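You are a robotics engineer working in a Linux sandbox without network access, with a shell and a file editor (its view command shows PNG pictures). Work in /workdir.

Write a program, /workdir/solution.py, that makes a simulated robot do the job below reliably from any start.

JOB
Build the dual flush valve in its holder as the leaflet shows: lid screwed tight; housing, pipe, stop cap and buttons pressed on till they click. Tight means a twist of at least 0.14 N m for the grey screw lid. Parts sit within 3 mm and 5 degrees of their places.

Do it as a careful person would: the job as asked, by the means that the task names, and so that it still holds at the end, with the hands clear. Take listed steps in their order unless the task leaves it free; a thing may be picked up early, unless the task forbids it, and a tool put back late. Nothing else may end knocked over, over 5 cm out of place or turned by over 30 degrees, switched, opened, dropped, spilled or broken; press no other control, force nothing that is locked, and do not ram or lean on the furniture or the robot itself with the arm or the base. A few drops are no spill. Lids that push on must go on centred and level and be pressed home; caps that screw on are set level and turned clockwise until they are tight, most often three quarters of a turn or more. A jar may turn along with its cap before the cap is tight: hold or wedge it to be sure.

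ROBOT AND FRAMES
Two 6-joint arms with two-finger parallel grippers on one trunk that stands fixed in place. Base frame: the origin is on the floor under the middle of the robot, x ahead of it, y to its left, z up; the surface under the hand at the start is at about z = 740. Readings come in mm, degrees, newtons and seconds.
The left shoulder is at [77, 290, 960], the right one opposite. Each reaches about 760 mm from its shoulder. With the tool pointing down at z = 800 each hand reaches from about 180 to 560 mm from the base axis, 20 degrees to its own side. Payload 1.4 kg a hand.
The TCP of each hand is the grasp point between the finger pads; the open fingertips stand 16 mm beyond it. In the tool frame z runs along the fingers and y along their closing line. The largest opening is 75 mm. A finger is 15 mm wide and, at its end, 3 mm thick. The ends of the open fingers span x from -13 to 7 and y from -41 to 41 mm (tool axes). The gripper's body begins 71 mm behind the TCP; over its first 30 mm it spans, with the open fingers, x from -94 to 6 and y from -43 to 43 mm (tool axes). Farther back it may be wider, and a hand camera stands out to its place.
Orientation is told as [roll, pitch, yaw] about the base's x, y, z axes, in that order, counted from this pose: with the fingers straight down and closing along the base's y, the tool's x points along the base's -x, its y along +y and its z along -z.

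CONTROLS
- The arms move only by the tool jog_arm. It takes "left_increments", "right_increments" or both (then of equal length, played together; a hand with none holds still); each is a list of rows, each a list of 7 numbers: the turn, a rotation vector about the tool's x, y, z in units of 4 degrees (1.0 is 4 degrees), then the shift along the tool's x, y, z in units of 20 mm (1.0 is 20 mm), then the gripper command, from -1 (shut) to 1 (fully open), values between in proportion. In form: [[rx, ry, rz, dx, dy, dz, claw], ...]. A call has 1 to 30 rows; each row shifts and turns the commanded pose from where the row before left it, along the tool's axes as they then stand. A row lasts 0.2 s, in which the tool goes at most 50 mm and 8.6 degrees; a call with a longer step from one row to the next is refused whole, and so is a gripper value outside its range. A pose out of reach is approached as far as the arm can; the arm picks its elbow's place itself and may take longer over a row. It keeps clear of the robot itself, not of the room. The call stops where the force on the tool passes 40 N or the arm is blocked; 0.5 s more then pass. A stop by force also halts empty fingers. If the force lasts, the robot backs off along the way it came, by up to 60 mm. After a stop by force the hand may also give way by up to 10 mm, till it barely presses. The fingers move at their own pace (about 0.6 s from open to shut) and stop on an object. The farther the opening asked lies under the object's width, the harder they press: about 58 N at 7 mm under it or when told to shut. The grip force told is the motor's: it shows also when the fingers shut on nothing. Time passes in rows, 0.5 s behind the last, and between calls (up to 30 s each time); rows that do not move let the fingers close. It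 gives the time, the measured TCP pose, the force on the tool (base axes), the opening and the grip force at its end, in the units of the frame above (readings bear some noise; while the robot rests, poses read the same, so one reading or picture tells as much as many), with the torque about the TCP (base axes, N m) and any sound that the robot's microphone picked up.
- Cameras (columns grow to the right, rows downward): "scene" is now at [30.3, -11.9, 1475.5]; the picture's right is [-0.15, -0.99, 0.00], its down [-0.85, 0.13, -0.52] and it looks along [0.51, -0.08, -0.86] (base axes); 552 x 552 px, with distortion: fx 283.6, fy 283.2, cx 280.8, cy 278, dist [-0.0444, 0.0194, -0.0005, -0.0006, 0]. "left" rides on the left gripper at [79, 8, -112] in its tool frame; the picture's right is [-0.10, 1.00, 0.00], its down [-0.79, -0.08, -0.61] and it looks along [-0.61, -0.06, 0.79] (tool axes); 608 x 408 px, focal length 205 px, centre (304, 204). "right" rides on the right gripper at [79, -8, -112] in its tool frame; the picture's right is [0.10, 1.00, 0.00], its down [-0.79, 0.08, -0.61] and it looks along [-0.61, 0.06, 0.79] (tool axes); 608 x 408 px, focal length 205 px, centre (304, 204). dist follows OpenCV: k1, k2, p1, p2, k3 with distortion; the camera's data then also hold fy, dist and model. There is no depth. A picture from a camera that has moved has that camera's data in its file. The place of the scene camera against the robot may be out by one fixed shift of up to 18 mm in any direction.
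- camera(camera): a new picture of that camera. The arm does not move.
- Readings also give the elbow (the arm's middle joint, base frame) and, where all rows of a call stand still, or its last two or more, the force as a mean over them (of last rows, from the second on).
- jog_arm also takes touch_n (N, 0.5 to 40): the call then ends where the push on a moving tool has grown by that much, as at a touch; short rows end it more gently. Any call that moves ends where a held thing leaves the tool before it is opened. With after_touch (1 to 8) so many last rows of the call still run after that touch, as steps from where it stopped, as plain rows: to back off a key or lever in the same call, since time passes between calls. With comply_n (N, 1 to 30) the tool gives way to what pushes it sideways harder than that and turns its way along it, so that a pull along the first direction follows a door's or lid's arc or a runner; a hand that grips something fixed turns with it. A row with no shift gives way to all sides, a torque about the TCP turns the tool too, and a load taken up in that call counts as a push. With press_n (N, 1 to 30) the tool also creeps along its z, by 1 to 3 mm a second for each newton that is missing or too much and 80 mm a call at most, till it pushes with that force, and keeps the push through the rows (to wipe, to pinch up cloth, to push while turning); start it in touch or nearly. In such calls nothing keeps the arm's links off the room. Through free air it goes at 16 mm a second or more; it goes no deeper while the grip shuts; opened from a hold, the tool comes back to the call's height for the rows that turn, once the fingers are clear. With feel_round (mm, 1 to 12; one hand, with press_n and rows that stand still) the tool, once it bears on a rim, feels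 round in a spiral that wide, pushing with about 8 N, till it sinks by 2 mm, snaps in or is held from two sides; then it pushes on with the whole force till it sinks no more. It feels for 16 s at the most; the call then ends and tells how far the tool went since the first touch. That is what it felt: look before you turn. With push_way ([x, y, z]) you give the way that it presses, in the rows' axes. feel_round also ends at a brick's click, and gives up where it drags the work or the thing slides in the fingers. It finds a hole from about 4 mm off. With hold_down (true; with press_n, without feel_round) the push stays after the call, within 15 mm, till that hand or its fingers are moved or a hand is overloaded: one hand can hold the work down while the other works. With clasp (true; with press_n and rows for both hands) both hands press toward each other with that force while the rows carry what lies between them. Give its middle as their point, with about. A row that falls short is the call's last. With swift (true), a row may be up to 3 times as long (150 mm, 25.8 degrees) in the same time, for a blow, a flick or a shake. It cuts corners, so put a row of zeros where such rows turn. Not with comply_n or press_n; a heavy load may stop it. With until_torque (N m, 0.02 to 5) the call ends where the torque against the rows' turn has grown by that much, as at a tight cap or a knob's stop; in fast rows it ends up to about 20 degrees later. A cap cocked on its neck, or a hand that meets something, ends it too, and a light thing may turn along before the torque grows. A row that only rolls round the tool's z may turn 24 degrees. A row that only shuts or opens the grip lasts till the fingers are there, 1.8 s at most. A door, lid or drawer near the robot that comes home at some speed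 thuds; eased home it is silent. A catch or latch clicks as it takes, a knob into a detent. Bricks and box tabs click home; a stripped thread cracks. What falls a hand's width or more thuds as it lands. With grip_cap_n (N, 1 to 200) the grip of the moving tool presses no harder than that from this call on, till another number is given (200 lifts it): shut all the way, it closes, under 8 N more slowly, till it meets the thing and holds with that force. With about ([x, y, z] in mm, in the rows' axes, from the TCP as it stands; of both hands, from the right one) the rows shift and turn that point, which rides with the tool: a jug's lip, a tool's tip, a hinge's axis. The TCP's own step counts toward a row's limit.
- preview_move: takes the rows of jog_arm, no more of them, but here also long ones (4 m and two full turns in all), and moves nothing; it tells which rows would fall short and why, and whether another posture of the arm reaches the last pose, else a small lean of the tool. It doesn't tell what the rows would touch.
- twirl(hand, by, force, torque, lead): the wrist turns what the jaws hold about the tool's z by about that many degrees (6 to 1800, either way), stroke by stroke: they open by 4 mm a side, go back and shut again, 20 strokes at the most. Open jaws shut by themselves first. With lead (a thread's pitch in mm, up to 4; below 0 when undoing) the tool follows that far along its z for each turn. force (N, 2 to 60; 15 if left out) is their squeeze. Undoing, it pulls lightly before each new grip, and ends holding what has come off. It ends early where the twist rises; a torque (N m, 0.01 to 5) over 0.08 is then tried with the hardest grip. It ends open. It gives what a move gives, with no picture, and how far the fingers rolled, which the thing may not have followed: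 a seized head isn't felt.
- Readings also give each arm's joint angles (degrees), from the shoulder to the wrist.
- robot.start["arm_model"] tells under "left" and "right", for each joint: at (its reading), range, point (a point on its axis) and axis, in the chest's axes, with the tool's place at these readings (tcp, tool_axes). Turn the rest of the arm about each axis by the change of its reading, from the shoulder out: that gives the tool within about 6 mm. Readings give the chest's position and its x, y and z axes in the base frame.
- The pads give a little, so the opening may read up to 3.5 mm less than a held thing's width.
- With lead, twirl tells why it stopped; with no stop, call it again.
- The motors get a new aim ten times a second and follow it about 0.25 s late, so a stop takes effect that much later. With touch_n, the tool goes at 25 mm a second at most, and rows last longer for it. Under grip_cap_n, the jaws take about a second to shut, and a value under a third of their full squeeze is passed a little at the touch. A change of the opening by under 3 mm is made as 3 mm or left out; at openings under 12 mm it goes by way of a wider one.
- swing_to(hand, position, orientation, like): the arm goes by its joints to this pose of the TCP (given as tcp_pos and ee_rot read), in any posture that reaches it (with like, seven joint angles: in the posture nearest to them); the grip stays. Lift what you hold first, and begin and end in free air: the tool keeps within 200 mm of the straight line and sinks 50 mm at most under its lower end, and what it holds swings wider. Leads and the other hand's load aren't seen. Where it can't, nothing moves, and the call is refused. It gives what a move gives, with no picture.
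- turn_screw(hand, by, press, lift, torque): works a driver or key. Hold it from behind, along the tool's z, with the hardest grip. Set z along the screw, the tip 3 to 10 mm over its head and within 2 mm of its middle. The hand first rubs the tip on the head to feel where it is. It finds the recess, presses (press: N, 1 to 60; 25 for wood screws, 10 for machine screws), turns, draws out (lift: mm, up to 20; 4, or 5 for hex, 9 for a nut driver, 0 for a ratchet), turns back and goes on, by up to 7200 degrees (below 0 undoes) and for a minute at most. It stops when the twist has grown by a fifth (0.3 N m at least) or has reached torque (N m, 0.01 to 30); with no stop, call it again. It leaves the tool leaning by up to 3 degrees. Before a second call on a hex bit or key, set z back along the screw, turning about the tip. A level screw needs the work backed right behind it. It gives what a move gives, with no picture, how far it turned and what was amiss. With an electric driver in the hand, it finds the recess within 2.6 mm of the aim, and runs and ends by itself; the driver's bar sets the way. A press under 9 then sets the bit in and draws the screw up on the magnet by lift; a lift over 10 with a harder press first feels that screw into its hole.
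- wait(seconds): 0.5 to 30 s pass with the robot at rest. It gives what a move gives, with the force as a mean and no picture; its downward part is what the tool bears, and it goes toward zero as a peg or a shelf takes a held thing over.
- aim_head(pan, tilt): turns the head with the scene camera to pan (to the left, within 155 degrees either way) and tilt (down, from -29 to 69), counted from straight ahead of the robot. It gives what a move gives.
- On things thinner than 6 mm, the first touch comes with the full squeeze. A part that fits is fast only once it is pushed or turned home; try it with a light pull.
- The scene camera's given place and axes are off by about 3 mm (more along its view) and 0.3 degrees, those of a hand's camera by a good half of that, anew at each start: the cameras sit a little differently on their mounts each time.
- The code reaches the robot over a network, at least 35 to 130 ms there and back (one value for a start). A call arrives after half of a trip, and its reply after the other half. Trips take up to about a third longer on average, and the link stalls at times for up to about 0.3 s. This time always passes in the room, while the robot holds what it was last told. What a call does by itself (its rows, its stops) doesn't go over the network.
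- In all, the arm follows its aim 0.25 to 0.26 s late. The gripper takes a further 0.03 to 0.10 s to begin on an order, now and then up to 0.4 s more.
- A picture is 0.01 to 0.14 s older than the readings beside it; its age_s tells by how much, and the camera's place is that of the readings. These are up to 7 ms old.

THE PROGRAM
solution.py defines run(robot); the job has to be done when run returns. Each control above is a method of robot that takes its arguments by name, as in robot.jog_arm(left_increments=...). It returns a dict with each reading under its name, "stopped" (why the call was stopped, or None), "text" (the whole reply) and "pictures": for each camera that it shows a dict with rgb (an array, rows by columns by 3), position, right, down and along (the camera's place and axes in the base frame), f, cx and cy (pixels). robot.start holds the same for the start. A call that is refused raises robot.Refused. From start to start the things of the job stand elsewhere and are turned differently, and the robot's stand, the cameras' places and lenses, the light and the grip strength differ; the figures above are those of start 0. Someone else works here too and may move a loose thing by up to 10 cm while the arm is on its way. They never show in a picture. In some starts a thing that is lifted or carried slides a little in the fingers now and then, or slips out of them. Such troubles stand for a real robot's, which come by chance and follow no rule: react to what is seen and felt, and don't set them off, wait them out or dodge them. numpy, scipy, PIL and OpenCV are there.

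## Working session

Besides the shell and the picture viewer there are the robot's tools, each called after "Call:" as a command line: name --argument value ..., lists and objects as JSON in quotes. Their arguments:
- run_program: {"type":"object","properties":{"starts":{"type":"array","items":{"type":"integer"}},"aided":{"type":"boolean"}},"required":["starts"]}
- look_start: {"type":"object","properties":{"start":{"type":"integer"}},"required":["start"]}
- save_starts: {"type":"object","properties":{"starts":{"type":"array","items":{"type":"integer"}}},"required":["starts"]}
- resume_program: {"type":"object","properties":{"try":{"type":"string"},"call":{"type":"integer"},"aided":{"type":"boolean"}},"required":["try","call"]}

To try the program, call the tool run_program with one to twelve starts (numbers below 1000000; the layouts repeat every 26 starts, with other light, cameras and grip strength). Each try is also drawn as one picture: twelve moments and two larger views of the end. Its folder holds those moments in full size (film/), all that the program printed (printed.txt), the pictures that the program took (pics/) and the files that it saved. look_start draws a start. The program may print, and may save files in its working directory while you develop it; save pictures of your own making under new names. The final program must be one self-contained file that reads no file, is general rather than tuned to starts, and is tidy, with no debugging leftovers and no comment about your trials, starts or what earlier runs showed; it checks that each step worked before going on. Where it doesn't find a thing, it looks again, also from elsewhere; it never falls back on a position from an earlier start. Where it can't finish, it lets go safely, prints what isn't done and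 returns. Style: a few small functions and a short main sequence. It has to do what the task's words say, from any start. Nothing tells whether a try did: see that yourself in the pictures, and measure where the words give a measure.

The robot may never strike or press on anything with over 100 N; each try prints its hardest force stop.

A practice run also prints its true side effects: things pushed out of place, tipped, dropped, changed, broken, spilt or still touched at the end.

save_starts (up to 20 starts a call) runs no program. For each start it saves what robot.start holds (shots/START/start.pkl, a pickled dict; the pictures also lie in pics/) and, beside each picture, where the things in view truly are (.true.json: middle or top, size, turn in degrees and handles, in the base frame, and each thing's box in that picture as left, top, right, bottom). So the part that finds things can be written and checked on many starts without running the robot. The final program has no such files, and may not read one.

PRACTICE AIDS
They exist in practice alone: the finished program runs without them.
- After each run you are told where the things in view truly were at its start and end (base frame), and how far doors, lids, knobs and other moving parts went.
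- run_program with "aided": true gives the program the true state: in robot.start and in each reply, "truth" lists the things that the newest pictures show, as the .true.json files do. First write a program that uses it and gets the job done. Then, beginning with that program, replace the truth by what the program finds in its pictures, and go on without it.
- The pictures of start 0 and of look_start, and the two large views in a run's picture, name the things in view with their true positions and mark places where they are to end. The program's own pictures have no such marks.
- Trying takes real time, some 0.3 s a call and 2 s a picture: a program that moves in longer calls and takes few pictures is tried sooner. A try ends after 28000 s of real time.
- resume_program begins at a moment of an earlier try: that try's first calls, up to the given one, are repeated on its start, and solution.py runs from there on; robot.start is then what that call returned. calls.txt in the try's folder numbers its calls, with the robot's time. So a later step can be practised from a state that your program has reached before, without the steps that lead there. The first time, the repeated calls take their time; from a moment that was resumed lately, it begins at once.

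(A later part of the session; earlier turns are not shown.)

```bash
cd /workdir && cat src/d_filter.py src/e_arm.py
```

```text
# ---------------------------------------------------------------- estimation

class Frame:
    """A pose, and its twist for a change of the filter's state."""

    def __init__(self, T, J):
        self.T, self.J = T, J

    def __matmul__(self, other):
        return Frame(self.T @ other.T, adjoint(other.T) @ self.J + other.J)

    def inverse(self):
        return Frame(inv(self.T), -adjoint(inv(self.T)) @ self.J)


class Filter:
    """Kalman filter over the errors of its members' estimates."""

    def __init__(self):
        self.cov, self.members = np.zeros((0, 0)), []

    def join(self, member, sigmas):
        member.slots = slice(len(self.cov), len(self.cov) + len(sigmas))
        self.cov = block_diag(self.cov, np.diag(np.square(sigmas)))
        self.members.append(member)

    def spread(self, frame):
        return frame.J @ self.cov @ frame.J.T

    def update(self, frame, info, pull, noise=0):
        """Takes in a measurement of the frame's twist: its information matrix, and that times the twist."""
        shared = self.cov @ frame.J.T
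        gain = shared @ inv(np.eye(6) + info @ (frame.J @ shared + noise))
        self.cov = self.cov - gain @ info @ shared.T
        self.cov = (self.cov + self.cov.T) / 2
        for member in self.members:
            member.nudge(gain[member.slots] @ pull)

    def expect(self, frame, T, sigmas):
        """Takes in that the frame is known to lie at T."""
        info = np.diag(1 / np.square(sigmas))
        self.update(frame, info, info @ twist(inv(frame.T) @ T))

    def redefine(self, slots, J, noise):
        """Some slots become a linear function of the state, plus noise."""
        F = np.eye(len(self.cov))
        F[slots] = J
        self.cov = F @ self.cov @ F.T
        self.cov[slots, slots] += noise


class Link:
    """A pose that the filter estimates."""

    def __init__(self, kalman, T, sigmas):
        self.kalman, self.local = kalman, T
        kalman.join(self, sigmas)

    def nudge(self, step):
        if self.local is not None:
            self.local = nudged(self.local, step)

    def own(self):
        return Frame(self.local, np.eye(len(self.kalman.cov))[self.slots])


class Body(Link):
    """What is believed about a part: where it is, and which arm holds it."""

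    def __init__(self, kalman, part):
        super().__init__(kalman, None, np.zeros(6))
        self.part, self.shape = part, part.shape
        self.arm, self.mounted, self.clicked, self.score = None, False, False, 0.0
        self.lost_at, self.last_rest = None, None
        self.roughness = np.diag(np.square([8 / self.shape.reach] * 3 + [0.15] * 3))  # of any fit to a picture

    @property
    def known(self):
        return self.local is not None

    @property
    def T(self):
        return self.arm.tool @ self.local if self.arm else self.local

    @property
    def centre(self):
        return apply(self.T, self.shape.middle)

    def frame(self):
        return self.arm.frame() @ self.own() if self.arm else self.own()

    def noise(self, T, sigmas):
        """Covariance of the twist at T, for errors about the part's middle or, if it is held, about the pads."""
        A = adjoint(inv(self.arm.pads if self.arm else at(*apply(T, self.shape.middle))) @ T)
        return A @ np.diag(np.square(sigmas)) @ A.T

    def put(self, T, sigmas):
        self.local, self.arm = T, None
        self.kalman.redefine(self.slots, 0, self.noise(T, sigmas))

    def loosen(self, sigmas):
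        self.kalman.cov[self.slots, self.slots] += self.noise(self.T, sigmas)

    def move(self, T, sigmas):
        """The part is found to be at T, this far from where it was believed to be."""
        frame = self.own() @ Frame(inv(self.T) @ T, 0)
        self.local = frame.T
        self.kalman.redefine(self.slots, frame.J, self.noise(T, sigmas))

    def hand_to(self, arm):
        """From now on the part moves with this arm, or with none."""
        frame = arm.frame().inverse() @ self.frame() if arm else self.frame()
        self.local, self.arm = frame.T, arm
        self.kalman.redefine(self.slots, frame.J, 0)

    def forget(self):
        self.lost_at = self.T
        self.local, self.arm, self.mounted, self.score = None, None, False, 0.0
# ---------------------------------------------------------------- moving an arm

ROW_UNITS = np.array([4, 4, 4, 20, 20, 20])
FRICTION = np.array([0.3, 1.35, 0.6, 0.55, 0.55, 0.55])  # degrees by which a moving joint trails its command
LEANS = stack(*np.meshgrid(*[np.linspace(-2.4, 2.4, 5)] * 3)).reshape(-1, 3)


def camera_pose(shot):
    axes = np.column_stack([shot['right'], shot['down'], shot['along']])
    return pose(Rotation.from_matrix(axes).as_rotvec(degrees=True), shot['position'])


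def joint_line(a, b, step):
    """Joint angles from a to b, with the tool going about `step` mm from one to the next."""
    tools = forward(np.linspace(a, b, 9))
    moves = twist(inv(tools[:-1]) @ tools[1:])
    count = int(8 * np.maximum(length(moves[:, 3:]), 5.5 * length(moves[:, :3])).max() / step) + 1
    return np.linspace(a, b, count + 1)[1:]


class Arm:
    """One arm: its calibration, and moves that make up for the friction in its soft joints."""

    PLAY = 0.12  # how far a joint's true angle strays from the calibrated one

    def __init__(self, robot, kalman, name):
        self.robot, self.kalman, self.name = robot, kalman, name
        self.side = 1 if name == 'left' else -1
        self.nominal = at(60, 300 * self.side, 960)
        self.read(robot.start)
        self.aim, self.command, self.seen_at = self.q, forward(self.q), self.q
        self.opening, self.load, self.load_gap = WIDEST, None, 0
        self.way, self.sag = np.zeros(6), np.array([0, -0.2, -0.15, 0, 0, 0])
        self.foot = Link(kalman, self.nominal, [0.5] * 3 + [8] * 3)
        mount = inv(self.foot.local @ forward(self.q)) @ camera_pose(robot.start['pictures'][name])
        self.mount = Link(kalman, mount, [0.2] * 3 + [1.3] * 3)
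        self.errors = np.zeros((5, 6))
        kalman.join(self, np.r_[[1, 1, 1, 3, 2, 2], np.repeat([1, 0.7, 0.15, self.PLAY], 6)])

    def read(self, reply):
        """Takes the joint angles, refined by the finer reading of the tool's position."""
        a = reply[self.name + '_joint angles']
        q = np.array([-self.side * a[0], a[1], a[3], a[4], self.side * (a[5] - 90), self.side * a[6]])
        miss = apply(inv(self.nominal @ forward(q)), np.array(reply[self.name + '_tcp_pos']))
        self.q = q + np.linalg.pinv(jacobian(q)[3:], 0.05) @ miss
        self.gap, self.torque = reply[self.name + '_finger_gap'], reply[self.name + '_torque'][2]

    def causes(self, q):
        """What each joint's error is proportional to: offset, gravity, gearing, backlash and chance."""
        upper, lower, hand = (np.radians(np.cumsum(q[..., 1:4], -1) - [0, 104, 180])[..., i] for i in range(3))
        wrist = -0.12 * np.sin(hand)
        elbow = wrist + 0.25 * np.cos(lower)
        gravity = stack(0, elbow + 0.45 * np.sin(upper), elbow, wrist, 0, 0)
        return stack(1, gravity, np.radians(q - [0, 40, 70, 60, 0, 0]), self.way, 1)

    def error(self, q):
        return (self.causes(q) * self.errors.T).sum(-1)

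    def nudge(self, step):
        self.errors = self.errors + step.reshape(5, 6)

    def tool_at(self, q):
        return self.foot.local @ forward(q + self.error(q))

    def joints_for(self, T):
        """What the joints read when the tool truly is at T."""
        q = inverse(inv(self.foot.local) @ T)
        return q - self.error(q - self.errors[0])

    @property
    def tool(self):
        return self.tool_at(self.q)

    @property
    def pads(self):
        """A frame between the finger pads, with y along their closing line and x level."""
        T = self.tool @ pose(shift=PAD)
        return T @ pitched(np.degrees(np.arctan2(T[2, 0], T[2, 2])))

    def frame(self):
        q = self.q + self.error(self.q)
        J = np.zeros((6, len(self.kalman.cov)))
        J[:, self.slots] = np.hstack([jacobian(q) * cause for cause in self.causes(self.q).T])
        return self.foot.own() @ Frame(forward(q), J)

    def camera(self):
        return self.frame() @ self.mount.own()

    def refresh(self):
        """The chance errors are drawn anew as far as the arm has moved."""
        keep = np.exp(-np.abs(self.q - self.seen_at).max() / 3 - 0.05)
        slots = slice(self.slots.stop - 6, self.slots.stop)
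        self.kalman.redefine(slots, keep * np.eye(len(self.kalman.cov))[slots],
                             (1 - keep ** 2) * self.PLAY ** 2 * np.eye(6))
        self.errors[-1] *= keep
        self.seen_at = self.q

    def row(self, aim):
        """The next row, which takes the commanded pose to these joint angles."""
        step = (twist(inv(self.command) @ forward(aim)) / ROW_UNITS).round(2)
        self.aim, self.command = aim, nudged(self.command, step * ROW_UNITS)
        return [*step.tolist(), 2 * self.opening / WIDEST - 1]

    def send(self, aims, rest=0, **options):
        """Plays commanded joint angles, one for each row."""
        aims = np.clip(aims, LOWEST - [0, 1, 4, 0.5, 0.5, 0.5], HIGHEST + 0.5)
        rows = [self.row(q) for aim in [*aims] + [aims[-1]] * rest for q in joint_line(self.aim, aim, 44)]
        text = ''
        for first in range(0, len(rows), 30):
            reply = self.robot.jog_arm(**{self.name + '_increments': rows[first:first + 30]}, **options)
            self.read(reply)
            text += reply['text']
            if self.load and self.load.part.clicks and ('snap' in text or 'click' in text):
                self.load.clicked = True
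            if reply['stopped']:
                self.resume()
                raise Trouble(reply['stopped'])
        if 'out of reach' in text:
            self.resume()

    def resume(self):
        """Where the commanded pose is unknown, as after a stop, sets it to where the tool is."""
        self.aim, self.command = self.q, forward(self.q)
        T = self.nominal @ self.command
        angles = Rotation.from_matrix((T @ pitched(180))[:3, :3]).as_euler('xyz', degrees=True)
        with suppress(self.robot.Refused):
            self.read(self.robot.swing_to(hand=self.name, position=T[:3, 3].tolist(), orientation=angles.tolist()))

    def follow(self, path, rest=1, push=0, **options):
        """Takes the joints through the path, each led by its friction; `push` adds to the commanded angles."""
        last, aims = self.q, []
        for q in path:
            moves = np.abs(q - last) > 0.4 * FRICTION.clip(0, 0.6)
            self.way, last = np.where(moves, np.sign(q - last), self.way), np.where(moves, q, last)
            aims.append(q + self.sag + FRICTION * self.way)
        self.send(np.array(aims) + push, rest, **options)

    def slide(self, T, step=8, **options):
        """Goes straight to T."""
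        self.follow(self.joints_for(between(self.tool, T, step)), **options)

    def land(self, T, tip, height=16):
        """Backs off and comes straight down to T with the point `tip`, leaning so that no joint stands still."""
        q = self.joints_for(T)
        over = self.joints_for(at(z=height) @ T @ pose(shift=tip) @ pose(LEANS) @ pose(shift=-tip))
        merit = (np.abs(over - q) / [1, 1.5, 1.5, 1.5, 1.5, 1.5]).clip(0, 1) + 0.2 * (np.sign(q - over) == self.way)
        over = over[np.argmax(merit.sum(1) - 0.15 * length(LEANS) + leeway(over).clip(None, 0))]
        back = np.linspace(self.q, over, 3) + 0.7 * FRICTION * np.sign(over - self.q)
        self.way = np.sign(q - over)
        self.send(np.vstack([back, np.linspace(over, q, 6) + FRICTION * self.way]) + self.sag, rest=1)

    def is_at(self, T, tip, within, way=UP):
        """Whether `tip` is that near to its place at T: beside the line along `way`, and in height."""
        miss = apply(self.tool, tip) - apply(T, tip)
        return length(miss - miss[2] * way) < within[0] and abs(miss[2]) < within[1]

    def settle(self, T, tip, within=(1.5, 1.5), way=UP):
        """Lands at T, again and again with a corrected aim, until `tip` is near enough."""
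        for turn in range(9):
            self.land(T, tip)
            gain = np.clip(length(apply(self.tool, tip) - apply(T, tip)) / 3, 0.3, 0.8)
            self.sag = (self.sag + gain * (self.joints_for(T) - self.q)).clip(-3, 3)
            if self.is_at(T, tip, np.multiply(within, 1 + turn / 8), way):
                break

    def rates(self, tip):
        """How the point `tip` moves for a degree of each joint."""
        return self.tool[:3, :3] @ (adjoint(pose(shift=tip)) @ jacobian(self.q))[3:]

    def dip(self, tip, depth):
        """Lowers the tool by the shoulder alone. Friction holds the other joints exactly where they are."""
        aim = self.aim - 0.7 * FRICTION * self.way
        aim[1] = self.aim[1] + FRICTION[1] * (1 - self.way[1]) - depth / self.rates(tip)[2, 1]
        self.way[1] = 1
        self.send(np.linspace(self.aim, aim, 3)[1:], rest=1)

    def thrust(self, force, tip):
        """What has to be added to the commanded angles for the point `tip` to push with this force."""
        return force @ self.rates(tip) / RAD / STIFFNESS

    def fingers(self, opening, squeeze=30):
        self.opening = min(opening, WIDEST)
        self.send([self.aim], rest=1, grip_cap_n=squeeze)
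```

```bash
cd /workdir && cat src/f_vision.py src/g_world.py
```

```text
# ---------------------------------------------------------------- pictures

# Colours as log(red / green), log(green / blue) and a small share of the log brightness against the table's.
COLOURS = {'wood': (0.21, 0.39, -0.02), 'black': (0.06, 0.04, -0.17), 'grey': (0.02, 0.02, -0.07),
           'white': (0.01, 0.03, 0.02), 'red': (0.85, 0.12, 0), 'blue': (-0.32, -0.34, -0.04),
           'green': (-0.35, 0.45, -0.04), 'yellow': (0.13, 0.82, 0.02)}
SHADES = {'black': {'grey': 0.7}, 'grey': {'white': 0.7, 'black': 0.7}, 'white': {'grey': 0.7},
          'chrome': {'white': 1, 'grey': 1, 'black': 0.9}}
NORMAL_SAMPLES = np.random.default_rng(1).normal(size=(1500, 6)) * np.linspace(0, 1.5, 1500)[:, None] ** 0.5


def sample(image, uv):
    """Values of the image at pixel positions; zero outside it."""
    flat = uv.reshape(-1, 2).astype(np.float32)
    padded = np.resize(flat, (len(flat) // 256 + 1, 256, 2))
    values = cv2.remap(image, padded, None, cv2.INTER_LINEAR).reshape(-1, *image.shape[2:])
    return values[:len(flat)].reshape(uv.shape[:-1] + image.shape[2:])


def thinned(items, count):
    return items[::len(items) // count + 1]


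@lru_cache(maxsize=None)
def gripper_depth(arm, gap, focal, width, height):
    """For each pixel of a hand camera, how far it sees before it meets its own gripper."""
    u, v = np.meshgrid(np.arange(1, width, 2) - width / 2, np.arange(1, height, 2) - height / 2)
    rays, depth = stack(u / focal, v / focal, 1), np.full(u.shape, 1e4, np.float32)
    near = (np.abs(rays[..., 0]) < 1) & (rays[..., 1] > -0.3)
    steps = np.arange(60.0, 160, 2)
    inside = gripper_distance(apply(arm.mount.local, rays[near][:, None] * steps[:, None]), gap) < 1.5
    depth[near] = np.where(inside.any(1), steps[inside.argmax(1)], 1e4)
    return cv2.resize(depth, (width, height), interpolation=cv2.INTER_NEAREST)


@dataclass
class Edges:
    """Edge points of a model as a camera should see them."""
    points: np.ndarray   # in the part's frame
    pixels: np.ndarray
    normals: np.ndarray  # in the picture
    outer: np.ndarray    # which lie on the silhouette
    J: np.ndarray        # pixels along the normal for a twist of the part
    share: float         # how much of the silhouette is in view


@dataclass
class Fit:
    T: np.ndarray        # the part's pose in the camera's frame
    info: np.ndarray
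    pull: np.ndarray
    score: float         # how well the edges agree
    proof: float         # the same, cut for a part that is largely hidden or off its colour


class Picture:
    """A hand camera's picture, to which models are fitted. Poses are in the camera's frame."""

    def __init__(self, shot, arm):
        self.focal, self.centre = shot['f'], np.array([shot['cx'], shot['cy']]) - 0.5
        self.rgb = cv2.GaussianBlur(shot['rgb'].astype(np.float32), (0, 0), 0.6)
        self.depth = gripper_depth(arm, round(arm.gap), self.focal, *self.rgb.shape[1::-1]).copy()
        self.depth[:3] = self.depth[-3:] = self.depth[:, :3] = self.depth[:, -3:] = 0
        self.faint = (3 + 0.05 * self.rgb.mean(2, keepdims=True))
        self.dx, self.dy = (cv2.Scharr(self.rgb, -1, *order) / 32 / self.faint for order in ((1, 0), (0, 1)))
        self.classes, self.maps = self.classify(), {}

    def classify(self):
        """Each pixel's chance of being of each colour. The grey gripper serves as the white reference."""
        logs = np.log(self.rgb + 4)
        hue = -np.diff(logs, axis=2)
        hue -= np.median(hue[-78:-8, 250:360], axis=(0, 1))
        wood = length(hue - COLOURS['wood'][:2]) < 0.12
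        light = np.median(logs[wood, 0]) if wood.sum() > 500 else np.log(170)
        values = np.dstack([hue, 0.15 * (logs.max(2) - light)])
        chances = {name: np.exp(-length(values - np.float32(c)) / 0.035) + 1e-30 for name, c in COLOURS.items()}
        total = sum(chances.values())
        return {name: (chance / total).astype(np.float32) for name, chance in chances.items()}

    def tint(self, colour, blur=0.7):
        if (colour, blur) not in self.maps:
            shades = {**SHADES.get(colour, {}), colour: 1}
            chance = sum(share * self.classes[name] for name, share in shades.items() if name in self.classes)
            self.maps[colour, blur] = cv2.GaussianBlur(chance, (0, 0), blur)
        return self.maps[colour, blur]

    def directions(self, blur):
        """The edges' directions, as doubled angles so that dark-light and light-dark agree."""
        if blur not in self.maps:
            xx, yy, xy = (self.dx ** 2).sum(2), (self.dy ** 2).sum(2), (self.dx * self.dy).sum(2)
            field = np.dstack([xx - yy, 2 * xy]) / (xx + yy + 1.5)[..., None]
            self.maps[blur] = cv2.GaussianBlur(field, (0, 0), blur)
        return self.maps[blur]

    def project(self, points):
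        return points[..., :2] / np.maximum(points[..., 2:], 1) * self.focal + self.centre

    def in_view(self, points, others=()):
        seen = (points[..., 2] > 30) & (points[..., 2] < sample(self.depth, self.project(points).round()))
        for shape, T in others:
            if seen.any() and length(np.cross(unit(points[seen]), apply(T, shape.middle))).min() < shape.reach:
                seen[seen] = ~shape.hides(apply(inv(T), points[seen]), inv(T)[:3, 3], -0.5)
        return seen

    def edges(self, shape, T, others):
        p, normal, outer = shape.outline(inv(T)[:3, 3])
        points, N = apply(T, p), normal @ T[:3, :3].T
        pixels, seen = self.project(points), self.in_view(points, others)
        share = seen[outer].mean() if outer.any() else 0.0
        inner, rim = np.flatnonzero(seen & ~outer), np.flatnonzero(seen & outer)
        if len(inner) and len(rim):
            apart, nearest = cKDTree(pixels[rim]).query(pixels[inner])
            seen[inner[(apart < 3) & (np.abs((N[rim[nearest]] * N[inner]).sum(1)) > 0.7)]] = False
        p, N, normal = p[seen], N[seen], normal[seen]
        rate = normal * self.focal / (points[seen, 2] * length(N[:, :2]))[:, None]
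        return Edges(p, pixels[seen], unit(N[:, :2]), outer[seen], np.c_[RAD * np.cross(p, rate), rate], share)

    def peaks(self, edges, span):
        """Offsets along each normal at which the picture has an edge, and how clear each is."""
        offsets = np.arange(-span, span + 0.1, 0.5)
        uv = edges.pixels[:, None] + offsets[:, None] * edges.normals[:, None]
        dx, dy, nx, ny = sample(self.dx, uv), sample(self.dy, uv), *edges.normals.T[..., None, None]
        across, along = cv2.GaussianBlur(length(dx * nx + dy * ny), (3, 1), 0), length(dx * ny - dy * nx)
        left, middle, right = across[:, :-2], across[:, 1:-1], across[:, 2:]
        peak = (middle > left) & (middle >= right) & (middle > 2 * along[:, 1:-1])
        offsets = offsets[1:-1] + peak * 0.25 * (left - right) / np.minimum(left + right - 2 * middle, -1e-6)
        return offsets, peak * middle ** 2 / (middle ** 2 + 1)

    def coloured(self, part, T):
        """Points of the part that should show its colour. Chrome mirrors the table except on top."""
        cloud = part.shape.cloud
        if part.colour == 'chrome':
            cloud = cloud[cloud[:, 2] > cloud[:, 2].max() - 1.5]
        return cloud[:120]

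    def search(self, part, T, cov, edges, others):
        """The best of many poses drawn about T, in ever closer rounds."""
        keep = thinned(np.flatnonzero(edges.outer), 110), thinned(np.flatnonzero(~edges.outer), 50)
        keep = np.concatenate(keep)
        points, normals = edges.points[keep], edges.normals[keep]
        doubled = np.c_[normals[:, 0] ** 2 - normals[:, 1] ** 2, 2 * normals.prod(1)] / len(keep)
        inside = self.coloured(part, T)
        inside = inside[self.in_view(apply(T, inside), others)][:40]
        draws = NORMAL_SAMPLES @ np.linalg.cholesky(cov).T * [1, 1, part.symmetry > 0, 1, 1, 1]
        spread, best, size = np.sqrt(((edges.J @ cov) * edges.J).sum(1).mean()), np.zeros(6), 1.0
        while spread * size > 1.2:
            blur = float(np.clip(np.round(spread * size / 3), 1, 6))
            steps = best + size * draws
            poses = nudged(T, steps)
            score = (sample(self.directions(blur), self.project(apply(poses, points))) * doubled).sum((1, 2))
            score *= 1 + 0.5 * blur
            if len(inside):
                score += sample(self.tint(part.colour, blur), self.project(apply(poses, inside))).mean(1)
            best = steps[np.argmax(score - 0.004 * ((steps @ inv(cov)) * steps).sum(1))]
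            size /= 2.5
        return best

    def fit(self, part, guess, cov, others):
        """Fits the model to the picture's edges, from a guess with this covariance. None if too little shows."""
        cov = cov + np.diag([0, 0, 400 * (part.symmetry == 0), 0, 0, 0])
        T, prior = guess, inv(cov)
        for span, sigma in ((0, 0), (4, 1.6), (3, 0.9), (2.5, 0.6)):
            edges = self.edges(part.shape, T, others)
            if edges.share < 0.2 or edges.outer.sum() < 6:
                return None
            if not span:
                T = nudged(T, self.search(part, T, cov, edges, others))
                continue
            offsets, clear = self.peaks(edges, span)
            J, step = np.c_[edges.J, edges.outer], np.zeros(7)
            trust = np.where(edges.outer, 1, 0.5) * min(0.3, 50 / len(J)) / sigma ** 2
            off = np.r_[twist(inv(guess) @ T), 0]
            stiff = block_diag(prior, 1 / 0.2 ** 2)
            for _ in range(5):
                near = clear * np.exp(-0.5 * ((offsets - (J @ step)[:, None]) / sigma) ** 2)
                found = near.sum(1) / (near.sum(1) + 0.25)
                miss = (near * offsets).sum(1) / (near.sum(1) + 1e-9)
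                info, pull = (J.T * found * trust) @ J, J.T @ (found * trust * miss)
                step = np.linalg.solve(info + stiff, pull - stiff @ off)
            T = nudged(T, step[:6])
        spill = info[:6, 6] / (info[6, 6] + stiff[6, 6])
        info, pull = info[:6, :6] - np.outer(spill, info[6, :6]), pull[:6] - spill * pull[6]
        inside = apply(T, self.coloured(part, T))
        inside = inside[self.in_view(inside, others)]
        colour = sample(self.tint(part.colour), self.project(inside)).mean() if len(inside) else 0.5
        support = np.average(found, weights=np.where(edges.outer, 1, 0.4)) / 0.75
        score = support * min(1, 0.55 + 0.65 * colour)
        return Fit(T, info, pull + info @ off[:6], score, score * min(1, 0.3 + edges.share) * min(1, 0.3 + colour))
# ---------------------------------------------------------------- finding and following the parts

SEEN, FOUND = 0.45, 0.65  # least scores of a fit that confirms a part's pose, and of one that finds it anew
GRID = stack(*np.meshgrid(np.arange(100.0, 900, 5), np.arange(-750.0, 750, 5), indexing='ij'), TABLE)

# How far a part may have moved unseen: degrees about x, y, z, then mm along them.
PUSHED = [0.1, 0.1, 8, 7, 7, 0.1]  # on the table
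TIPPED = [10, 10, 8, 4, 4, 4]      # as it fell
SLID = [1, 8, 1, 3, 0.2, 5]        # in the fingers
STUCK = [3, 3, 2, 1, 1, 14]        # on its way home


def resting(part, tilt, roll=0.0, height=0.0):
    """The part's pose on the table at this tilt, with its middle over the origin."""
    T = pitched(tilt) @ at(yaw=roll)
    middle = apply(T, part.shape.middle) if tilt % 180 else np.zeros(3)
    lowest = apply(T, part.shape.rows[:, :3])[:, 2].min() - 0.4 if tilt else 0
    return at(-middle[0], -middle[1], TABLE + height - lowest) @ T


def likely_poses(part, dropped):
    """The ways in which the part may stand or lie: as it is laid out, and also as it may fall."""
    heights = {{WASHER: 16, PIPE: 8}.get(part, 0)} | ({0} if dropped else set())
    standing = [resting(part, 0, yaw, z) for yaw in range(0, max(part.symmetry, 1), 15) for z in heights]
    lying = {HOUSING: [(90, 0), (90, 30), (90, 60)], TUBE: [(97, 0)]}.get(part, [])
    if dropped and part in (BLUE, GREEN, CAP, PIPE):
        lying = [(90, 0)]
    return standing + [at(yaw=yaw) @ resting(part, *way) for way in lying for yaw in range(0, 360, 15)]


def lookalikes(body):
    """Other poses in which a resting part may look much the same: turned about its axis or end for end."""
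    ends = [body.T, turned(body.T, 180, body.centre)] if body.part.symmetry else []
    rolls = (0, 22.5, 45, 67.5) if body.part is HOUSING else (0,)
    return [T @ at(yaw=roll) for T in ends for roll in rolls][1:]


def swung(body):
    """Poses of a held part that has swung far round between the pads."""
    pads = body.arm.pads
    return pads @ pitched(np.r_[-60:0:15, 15:61:15]) @ inv(pads) @ body.T


class World:
    """The two arms and all that is believed about the things on the table."""

    def __init__(self, robot):
        self.robot, self.kalman = robot, Filter()
        self.arms = [Arm(robot, self.kalman, name) for name in ('left', 'right')]
        self.bodies = {part: Body(self.kalman, part) for part in [HOLDER] + STEPS}
        self.bare = np.zeros(GRID.shape[:2], np.float32)
        self.peg_board = np.zeros((0, 3))

    def known(self):
        return sorted((body for body in self.bodies.values() if body.known), key=lambda body: -body.shape.reach)

    def others(self, but, camera):
        return [(other.shape, inv(camera) @ other.T) for other in self.known() if other not in but]

    def shoot(self, arm):
        arm.refresh()
        return Picture(self.robot.camera(camera=arm.name)['pictures'][arm.name], arm)

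    def fit(self, arm, picture, body, T, doubt=(0,) * 6):
        """Fits a known body from the guess T, with this doubt on top of the filter's own."""
        camera = arm.camera()
        cov = self.kalman.spread(camera.inverse() @ body.frame()) + body.roughness + body.noise(T, doubt)
        return picture.fit(body.part, inv(camera.T) @ T, cov, self.others([body], camera.T))

    def reconsider(self, arm, picture, body, doubt):
        """Moves the body to another pose if the picture clearly favours that."""
        def score_after(score, guesses, doubt, gain):
            fits = [self.fit(arm, picture, body, T, doubt) for T in guesses if score + gain < 1]
            best = max(filter(None, fits), key=lambda fit: fit.score, default=None)
            if not best or best.score < max(FOUND - 0.1, score + gain):
                return score
            body.move(arm.camera().T @ best.T, doubt)
            return best.score

        fit = self.fit(arm, picture, body, body.T)
        score = score_after(fit.score if fit else 0, [body.T], doubt, 0.15)
        if doubt is PUSHED:
            score = score_after(score, lookalikes(body), doubt, 0.06)
            score_after(score, [body.T], TIPPED, 0.2)
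        if doubt is SLID and score < SEEN:
            score_after(score, swung(body), doubt, 0.2)

    def track(self, arm, picture, body, doubt):
        """Follows a known body. Returns its score, or None if it is out of view or, like the held washer, deformed."""
        if length(body.centre - arm.camera().T[:3, 3]) > 300 + 8 * body.shape.reach or body.arm and body.part is WASHER:
            return None
        if doubt:
            self.reconsider(arm, picture, body, doubt)
        fit = self.fit(arm, picture, body, body.T)
        if fit and fit.score > SEEN:
            frame = arm.camera().inverse() @ body.frame()
            sight = apply(frame.T, body.shape.middle)
            blur = (4 if body.arm else 1) * 0.3 / picture.focal / body.shape.size
            depth = np.r_[0, 0, 0, sight @ frame.T[:3, :3]] * length(sight) * blur
            self.kalman.update(frame, fit.info, fit.pull, body.roughness + np.outer(depth, depth))
        return fit and fit.score

    def candidates(self, picture, camera, body, poses):
        """The few poses on the table that best suit the colours: the part's own inside, the table's all round."""
        part, found, view = body.part, [], inv(camera)
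        where = GRID[length(GRID - camera[:3, 3]) < 380 + 6 * body.shape.reach]
        tint = picture.tint(part.colour) * (picture.depth > 1e3)
        wood = np.maximum(picture.tint('wood'), 0.5 * (picture.depth < 1e3)).astype(np.float32)
        for T in poses:
            inside = apply(T, picture.coloured(part, T)[:48])
            spots = where - [0, 0, TABLE]
            for count in (3, 10):
                chance = sample(tint, picture.project(apply(view, spots[:, None] + inside[:count]))).mean(1)
                spots = spots[chance > 0.45]
            if not len(spots):
                continue
            ways = at(yaw=np.arange(0, 360, 22.5))[:, :3, 0]
            around = inside[(inside @ ways.T).argmax(0)] + 9 * ways
            score = (sample(tint, picture.project(apply(view, spots[:, None] + inside))).mean(1)
                     + 0.7 * sample(wood, picture.project(apply(view, spots[:, None] + around))).mean(1))
            found += [(score[i], at(*spots[i]) @ T) for i in np.argsort(-score)[:12]]
        best = []
        for score, T in sorted(found, key=lambda item: -item[0]):
            marks = apply(T, part.shape.cloud[:12])
            if score > 0.9 and all(length(marks - other).mean() > 4 + 0.15 * part.shape.reach for other, _ in best):
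                best.append((marks, T))
            if len(best) == 6:
                break
        return [T for _, T in best]

    def rivals(self, body, T):
        """The bodies that this one would overlap at T."""
        cloud = apply(T, body.shape.cloud[:150])
        return [other for other in self.known() if other is not body
                and length(other.centre - cloud.mean(0)) < other.shape.reach + body.shape.reach
                and (other.shape.distance(apply(inv(other.T), cloud)) < 1).mean() > 0.1]

    def find(self, arm, picture, body, guesses, least, slack=(0,) * 6):
        """Fits the part from each guess, and takes the best fit if it proves more than `least`."""
        camera = arm.camera()
        doubt = np.sqrt(np.diag(self.kalman.spread(camera)))
        best = (least, None, None)
        for T in guesses:
            rivals = [] if self.is_over_home(body, T) else self.rivals(body, T)
            sight = apply(T, body.shape.middle) - camera.T[:3, 3]
            ray = np.r_[0, 0, 0, sight @ T[:3, :3] / sight[2] * min(doubt[3:].max(), 3 + 5 * doubt[:3].max())]
            cov = body.noise(T, np.hypot(slack, [0.7 * doubt[:3].max()] * 2 + [7, 4, 4, 1])) + np.outer(ray, ray)
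            cov[2, 2] += 100 * (body.part is HOUSING)
            fit = picture.fit(body.part, inv(camera.T) @ T, cov, self.others([body] + rivals, camera.T))
            if fit and fit.proof > max([best[0]] + [other.score + 0.05 + other.mounted for other in rivals]):
                best = (fit.proof, fit, T, rivals)
        if best[1] is None:
            return False
        body.score, fit, T, rivals = best
        for other in rivals:
            other.forget()
        body.put(T, np.hypot(slack, [0.3, 0.3, 10, 50, 50, 0.4]))
        self.kalman.cov[body.slots, body.slots][2, 2] += 200 * (body.part is HOUSING)
        self.kalman.update(camera.inverse() @ body.frame(), fit.info, fit.pull, 0.05 * np.eye(6))
        return True

    def home(self, part):
        return self.bodies[part.base].T @ part.place

    def is_over_home(self, body, T, within=12):
        ready = body.part.base is HOLDER or body.part.base and self.bodies[body.part.base].mounted
        return ready and length((T - self.home(body.part))[:2, 3]) < within

    def search(self, arm, picture, body):
        """Searches the picture for a part. One that was lost may also lie askew, or hang on its way home."""
        part, lost, least = body.part, body.lost_at is not None, max(FOUND, body.score + 0.03)
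        guesses = self.candidates(picture, arm.camera().T, body, likely_poses(part, lost))
        if self.find(arm, picture, body, guesses, least):
            self.find(arm, picture, body, lookalikes(body), body.score)
        elif lost and not body.known:
            if self.is_over_home(body, body.lost_at, 60):
                guesses += list(at(z=np.arange(0, part.entry + 6, 8)) @ self.home(part))
            self.find(arm, picture, body, guesses, least, TIPPED)

    def map_table(self, arm, picture):
        points = apply(inv(arm.camera().T), GRID)
        near = picture.in_view(points) & (length(points) < 550)
        self.bare = np.maximum(self.bare, near * sample(picture.tint('wood', 2), picture.project(points)))

    def look(self, arm, seek=(), doubts=None):
        """Takes a picture, follows what is known and searches for the bodies in `seek`. Returns the scores."""
        picture = self.shoot(arm)
        scores = {body: self.track(arm, picture, body, (doubts or {}).get(body)) for body in self.known()}
        for body in seek:
            self.search(arm, picture, body)
        self.map_table(arm, picture)
        return scores
```

```bash
cd /workdir && cat src/h_paths.py src/i_plans.py
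```

```text
# ---------------------------------------------------------------- room to move

def bench(world):
    """The holder's pose, turned so that its y points away from the robot."""
    T = world.bodies[HOLDER].T
    return T @ at(yaw=180 * (T[0, 1] < 0))


def leaflet_cloud(world):
    """A slope behind the holder that covers the leaning leaflet, except where the table is seen to be bare."""
    x, z = np.meshgrid(np.arange(-290.0, 320, 12), np.arange(0.0, 280, 12))
    cloud = apply(bench(world), stack(x, 175 + 0.55 * z, z).reshape(-1, 3))
    unknown = np.all([world.bare < 0.5] + [length(GRID - body.centre) > body.shape.reach + 25
                                           for body in world.known()], axis=0)
    covered = cv2.dilate(cv2.erode(np.float32(unknown), np.ones((13, 13))), np.ones((17, 17)))
    return cloud[sample(1 - covered, (cloud - GRID[0, 0])[:, 1::-1] / 5) < 0.5]


class Room:
    """Everything that a moving arm has to keep clear of."""

    def __init__(self, world, *but):
        clouds = [apply(body.T, body.shape.cloud) for body in world.known() if body not in but and not body.arm]
        clouds += [apply(body.lost_at, body.shape.cloud) for body in world.bodies.values()
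                   if not body.known and body.lost_at is not None]
        if world.bodies[HOLDER].known:
            clouds.append(leaflet_cloud(world))
        self.points = np.vstack(clouds + [world.peg_board, np.zeros((1, 3))])
        self.tree = cKDTree(self.points)

    def nearest(self, points):
        return self.tree.query(points, distance_upper_bound=100)[0].clip(0, 100)

    def for_hand(self, arm, tools, gap):
        """How far the hand is from the nearest thing on the table, for each pose."""
        corners = apply(tools, hand_corners(gap))
        low, high = corners.min(1) - 25, corners.max(1) + 25
        points = self.points[((self.points > low.min(0)) & (self.points < high.max(0))).all(1)]
        which, point = np.nonzero(((points > low[:, None]) & (points < high[:, None])).all(2))
        local = np.einsum('ni,nij->nj', points[point] - tools[which, :3, 3], tools[which, :3, :3])
        clear = np.full(len(tools), 25.0)
        np.minimum.at(clear, which, hand_distance(local, gap, arm.side))
        return clear

    def for_arm(self, arm, q):
        """The same for the forearm and the wrist, and between the hand and the robot's trunk."""
        _, _, elbow, wrist, knuckle, _, tool = joint_frames(q)
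        line = np.linspace(elbow[:, :3, 3], wrist[:, :3, 3], 5, axis=1)
        spots = apply(arm.foot.local, np.concatenate([line, apply(knuckle, np.array([(0.0, 0, 0), (65, 0, 0)]))], 1))
        trunk = trunk_distance(apply(arm.nominal @ tool, hand_corners(WIDEST)))
        return np.minimum(self.nearest(spots).min(1) - 45, trunk.min(1))

    def clearance(self, arm, q):
        """Least room about the arm and its load, for each set of joint angles."""
        tools, gap = arm.tool_at(q), max(arm.gap, arm.opening)
        clear = [self.for_hand(arm, tools, gap), self.for_arm(arm, q), hand_height(tools, gap)]
        if arm.load:
            points = apply(tools @ arm.load.local, arm.load.shape.cloud[:100])
            clear += [self.nearest(points).min(1) - 3, points[..., 2].min(1) - TABLE]
        return np.min(clear, axis=0)


def hand_height(tools, gap):
    return apply(tools, hand_corners(gap))[..., 2].min(-1) - TABLE


def raised(q):
    """The same posture lifted by ever more, from the shoulder alone or drawn in as well."""
    lifts = [(0, 0), (7, 0), (15, 0), (25, 0), (38, 0), (14, 9), (29, 18), (48, 30), (15, 16), (30, 30)]
    return [(q + [0, -shoulder, elbow, 0, 0, 0]).clip(LOWEST, HIGHEST) for shoulder, elbow in lifts]


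def route(world, arm, goal):
    """Joint angles on a way to the goal that keeps clear of everything, lifting no more than is needed."""
    room, start = Room(world), arm.q
    ends = arm.tool_at(np.array([start, goal]))[:, :3, 3]
    allowed = room.clearance(arm, np.array([start, goal])) - 2

    def shortfall(a, b):
        q = joint_line(a, b, 20)
        away = length(arm.tool_at(q)[:, None, :3, 3] - ends)
        return max(0, (np.minimum(24, (allowed + 0.25 * away).min(1)) - room.clearance(arm, q)).max())

    ups = [(shortfall(start, q), i, q) for i, q in enumerate(raised(start))]
    downs = [(shortfall(goal, q), i, q) for i, q in enumerate(raised(goal))]
    best = (np.inf, None)
    for up, down in sorted(((u, d) for u in ups for d in downs),
                           key=lambda ud: abs(ud[0][2] - start).sum() + abs(ud[1][2] - goal).sum()):
        if max(up[0], down[0]) < best[0]:
            best = min(best, (max(up[0], down[0], shortfall(up[2], down[2])), [start, up[2], down[2], goal]),
                       key=lambda item: item[0])
    if best[0] > 17:
        raise Trouble('there is no clear way for the arm')
    legs = [joint_line(a, b, 32) for a, b in zip(best[1], best[1][1:]) if np.any(a != b)]
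    return np.vstack([np.vstack([leg, leg[-1]]) for leg in legs] or [goal])


def park(world, arm):
    """Folds the arm away to its own side."""
    folded = np.array([50 * arm.side, -5, 98, 72, 0, 0])
    if np.abs(arm.q - folded).max() > 6:
        arm.follow(route(world, arm, folded), rest=0)


def travel(world, arm, q):
    for other in world.arms:
        if other is not arm:
            park(world, other)
    arm.follow(route(world, arm, q), rest=2)


def view(world, target, distance, turn):
    """Brings a hand camera to where it sees the target, as steeply as may be. Returns that arm, or None."""
    grids = np.meshgrid(np.arange(-90, 91, 15), np.arange(-10, 51, 5), (1, 1.2, 1.4), (-0.25, 0.05))
    offset, tilt, far, aside = (grid.ravel() for grid in grids)
    cost = np.abs(tilt + 8) + 70 * far + 0.3 * np.abs(offset - turn) + 50 * aside
    back = distance * far[:, None] * unit(stack(aside, 0, 1))
    room, choices = Room(world), []
    for arm in world.arms:
        tools = at(*target, TABLE, heading(target - arm.foot.local[:2, 3]) + offset) @ pitched(180 - tilt)
        q = arm.joints_for(tools @ pose(shift=-arm.mount.local[:3, 3] - back))
        choices += [(cost[i] + 0.1 * abs(q[i, 0]), arm, q[i]) for i in np.flatnonzero(leeway(q) > 4)]
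    for _, arm, q in sorted(choices, key=lambda choice: choice[0]):
        if room.clearance(arm, q[None])[0] > 24:
            with suppress(Trouble):
                travel(world, arm, q)
                return arm
            break
    return None


def look_at(world, target, turn=0):
    """Searches about a spot on the table for all parts that are not yet surely found."""
    arm = view(world, target, 285, turn)
    if arm:
        world.look(arm, [body for body in world.bodies.values() if body.score < 0.9 and not body.mounted])


def find_holder(world):
    holder = world.bodies[HOLDER]
    for arm in world.arms:
        world.look(arm, [holder])
    for turn in (0, 50, -50):
        for y in (0, -200, 200, -100, 100, -300, 300):
            arm = holder.score < (FOUND if turn else 0.8) and view(world, np.array([440.0, y]), 300, turn)
            if arm:
                world.look(arm, [holder])
    if not holder.known:
        raise Trouble('the holder was not found')


def bench_spots(world, across):
    return apply(bench(world), np.array([(x, y, 0.0) for x in across for y in (-130, 70)]))[:, :2]


def locate(world, *bodies):
    """Looks for parts until all are known: where they were lost, then all over the table from other sides."""
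    views = [(body.lost_at[:2, 3], turn) for body in bodies if body.lost_at is not None for turn in (0, 60, -60)]
    views += [(spot, turn) for turn in (45, -45) for spot in bench_spots(world, (0, 200, 400, -200, -400))]
    for spot, turn in views:
        if not all(body.known for body in bodies):
            look_at(world, spot, turn)
    return all(body.known for body in bodies)


def survey(world):
    """Finds the holder, the parts and the peg board that two of them lie on."""
    find_holder(world)
    for spot in bench_spots(world, (290, 100, -100, -290)):
        look_at(world, spot)
    locate(world, *world.bodies.values())
    washer, pipe = world.bodies[WASHER], world.bodies[PIPE]
    if washer.known and pipe.known:
        world.peg_board = apply(at(*washer.centre[:2], TABLE, heading(pipe.centre - washer.centre)), PEG_BOARD.cloud)
# ---------------------------------------------------------------- choosing grasps

YAWS = np.arange(0, 360, 15)
DETOUR = 6.0  # the cost of setting a part down to take it anew


@dataclass
class Grasp:
    arm: Arm
    T: np.ndarray  # the tool's pose in the part's frame
    width: float
    rise: float    # how far over it the fingers clear the part


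def crowding(clearance):
    return np.where(clearance > -1.5, 16 * np.exp(-clearance.clip(-2) / 2.2), np.inf)


def slant(tools):
    """How far the fingers are from pointing straight down."""
    return 180 - tilt_of(tools)


@lru_cache(maxsize=None)
def grasps(part, lying=False):
    """For each grip, its tool poses in the part's frame by yaw and tilt, and what each costs.

    A camera that looks along the axis of a round part can't tell how the part leans."""
    tilts = np.arange(-142.5, 143, 7.5) if lying else np.r_[-45:40:7.5, 42:61:3]
    lean = pitched(180 - tilts) @ pose(shift=-PAD)
    lean = at(z=(-apply(lean, FINGERTIP)[..., 2].min(1)).clip(6, 9)) @ lean
    poses = np.array([at(grip.x, 0, grip.z, YAWS)[:, None] @ lean for grip in part.grips])
    costs = np.array([np.where(np.isin(YAWS, grip.yaws or YAWS), grip.cost, np.inf) for grip in part.grips])
    off_axis = angle_between(apply(poses, CAMERA_BODY) - part.shape.middle, UP)
    costs = costs[..., None] + (part.symmetry < 360) * part.shape.high[2] / 20 * np.exp(-(off_axis / 18) ** 2)
    for grip, tools, cost in zip(part.grips, poses, costs):
        for rise in (0, 15, 30):
            points = apply(inv(at(z=rise) @ tools), part.shape.cloud[:400])
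            cost += crowding(hand_distance(points, grip.width + 14, 0).min(-1)) / 3
    return poses, costs


def strain(arm, tools, gap, rise, room):
    """How awkward it is to come down by `rise` to each tool pose; infinite where it can't be done."""
    flat = tools.reshape(-1, 4, 4)
    cost = np.full(len(flat), np.inf)
    ok = np.flatnonzero((slant(flat) < 66) & (hand_height(flat, gap) > 0.5))
    ok = ok[leeway(arm.joints_for(flat[ok])) > 1.5]
    free = np.minimum(leeway(arm.joints_for(flat[ok])), leeway(arm.joints_for(at(z=rise) @ flat[ok])) + 1)
    ok, free = ok[free > 1.5], free[free > 1.5]
    if len(ok):
        stages = [at(z=z) @ flat[ok] for z in np.linspace(0, rise, int(rise / 20) + 2)]
        clear = [room.for_hand(arm, stage, gap) for stage in stages]
        clear += [room.for_arm(arm, arm.joints_for(stage)) for stage in (stages[0], stages[-1])]
        clear += [apply(flat[ok], CAMERA_BODY)[:, 2] - TABLE - 20]
        cost[ok] = 8 / free + (slant(flat[ok]) / 45) ** 2 + (flat[ok, 2, 1] / 0.3) ** 2 + crowding(np.min(clear, axis=0))
    return cost.reshape(tools.shape[:-2])


def rise_over(part, T, grip):
    return max(36, apply(T, part.shape.cloud)[:, 2].max() - apply(T, np.array([grip.x, 0, grip.z]))[2] + 14)


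def taking(room, arm, part, T, tools, grip):
    """The cost of taking the part at T with each of these tool poses, given in its own frame."""
    return strain(arm, T @ tools, min(grip.width + 16, WIDEST), rise_over(part, T, grip), room)


def home_yaws(part):
    return YAWS[YAWS % (part.symmetry or 15) == 0]


def blindness(world, arm, tools, target, but):
    """The cost of each tool pose from which something hides the target from the hand's camera."""
    eyes = apply(tools, arm.mount.local[:3, 3]).reshape(-1, 3)
    hidden = [body.shape.hides(apply(inv(body.T), eyes), apply(inv(body.T), target))
              for body in world.known() if body is not but]
    return 5 * np.any(hidden, axis=0).reshape(tools.shape[:-2])


def mounting(world, arm, part, tools, width):
    """The cost of mounting the part with each tool pose, and the height over its place at which to let go."""
    body, heights = world.bodies[part], np.array(part.release)
    room = Room(world, body)
    costs = np.array([strain(arm, at(z=z) @ tools, width + 8, part.entry + 22 - z, room) + z / 15 for z in heights])
    blind = blindness(world, arm, at(z=part.snug + 5) @ tools, apply(world.home(part), UP * (part.snug + 2)), body)
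    return costs.min(0) + blind + (slant(tools) / (20 if part.clicks else 40)) ** 2, heights[costs.argmin(0)]


def free_rests(world, body, T):
    """The part as it rests at T, turned every way, at places on the bare table with room all round."""
    room = cv2.distanceTransform(np.uint8(world.bare > 0.5), cv2.DIST_L2, 5) * 5
    need = 45 if tilt_of(T) < 45 else 15 + body.shape.reach
    spots = GRID[::3, ::3][room[::3, ::3] > need]
    clear = Room(world, body).nearest(spots + 15 * UP)
    spots, clear = spots[clear > need + 10], clear[clear > need + 10]
    reach = np.min([length((spots - arm.foot.local[:3, 3])[:, :2]) for arm in world.arms], axis=0)
    merit = clear.clip(0, 90) - 0.3 * np.abs(reach - 420) - 0.1 * length(spots - world.bodies[HOLDER].T[:3, 3])
    chosen = []
    for spot in spots[np.argsort(-merit)]:
        if len(chosen) < 8 and all(length(spot - other) > 80 for other in chosen):
            chosen.append(spot)
    T = at(*-apply(T, body.shape.middle)[:2]) @ T
    return np.array([at(x, y, 0, YAWS) @ T for x, y, _ in chosen]).reshape(-1, 4, 4)


def plan(world, body):
    """The grasp for the part's next move, and the pose to set it down at if it can't go home at once."""
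    part, room = body.part, Room(world)
    poses, costs = grasps(part, tilt_of(body.T) > 45)

    def table(rate):
        """Costs by arm, grip, yaw and tilt."""
        return np.array([[rate(arm, tools, grip) for grip, tools in zip(part.grips, poses)]
                         for arm in world.arms]) + costs

    take = table(lambda arm, tools, grip: taking(room, arm, part, body.T, tools, grip)
                 + blindness(world, arm, body.T @ tools, body.centre, body))
    give = table(lambda arm, tools, grip: mounting(world, arm, part, world.home(part) @ tools, grip.width)[0])
    give = np.min([np.roll(give, -yaw // 15, axis=2) for yaw in home_yaws(part)], axis=0)
    total, rest = take + give, None
    if total.min() > 2 * DETOUR:
        total, rest = by_detour(world, body, table, take, give)
    if np.isinf(total.min()):
        raise Trouble(f'no arm can bring the {part.name} to its place')
    arm, grip, yaw, tilt = np.unravel_index(total.argmin(), total.shape)
    T, grip = poses[grip, yaw, tilt], part.grips[grip]
    return Grasp(world.arms[arm], T, grip.width, rise_over(part, body.T, grip)), rest


def by_detour(world, body, table, take, give):
    """The cost of each first grasp if the part may be set down on its way, and the best first resting pose."""
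    room, rests = Room(world, body), free_rests(world, body, resting(body.part, 0))

    def stop(rest):
        return table(lambda arm, tools, grip: taking(room, arm, body.part, rest, tools, grip))

    stops = [np.roll(first, -turn, axis=2) for first in map(stop, rests[::len(YAWS)]) for turn in range(len(YAWS))]
    if tilt_of(body.T) > 45:
        lying = free_rests(world, body, body.T)[::2]
        rests, stops = np.vstack([rests, lying]), stops + [stop(rest) for rest in lying]
    if not stops:
        return take + give, None
    stops, onward = np.reshape(stops, (len(rests), -1)), give.ravel()
    for _ in range(3):
        through = stops + (stops + onward).min(1, keepdims=True) + DETOUR
        onward = np.minimum(give.ravel(), through.min(0))
    best = np.argmin(take.ravel() + onward)
    rest = None if onward[best] == give.flat[best] else rests[through[:, best].argmin()]
    return take + onward.reshape(take.shape), rest
```

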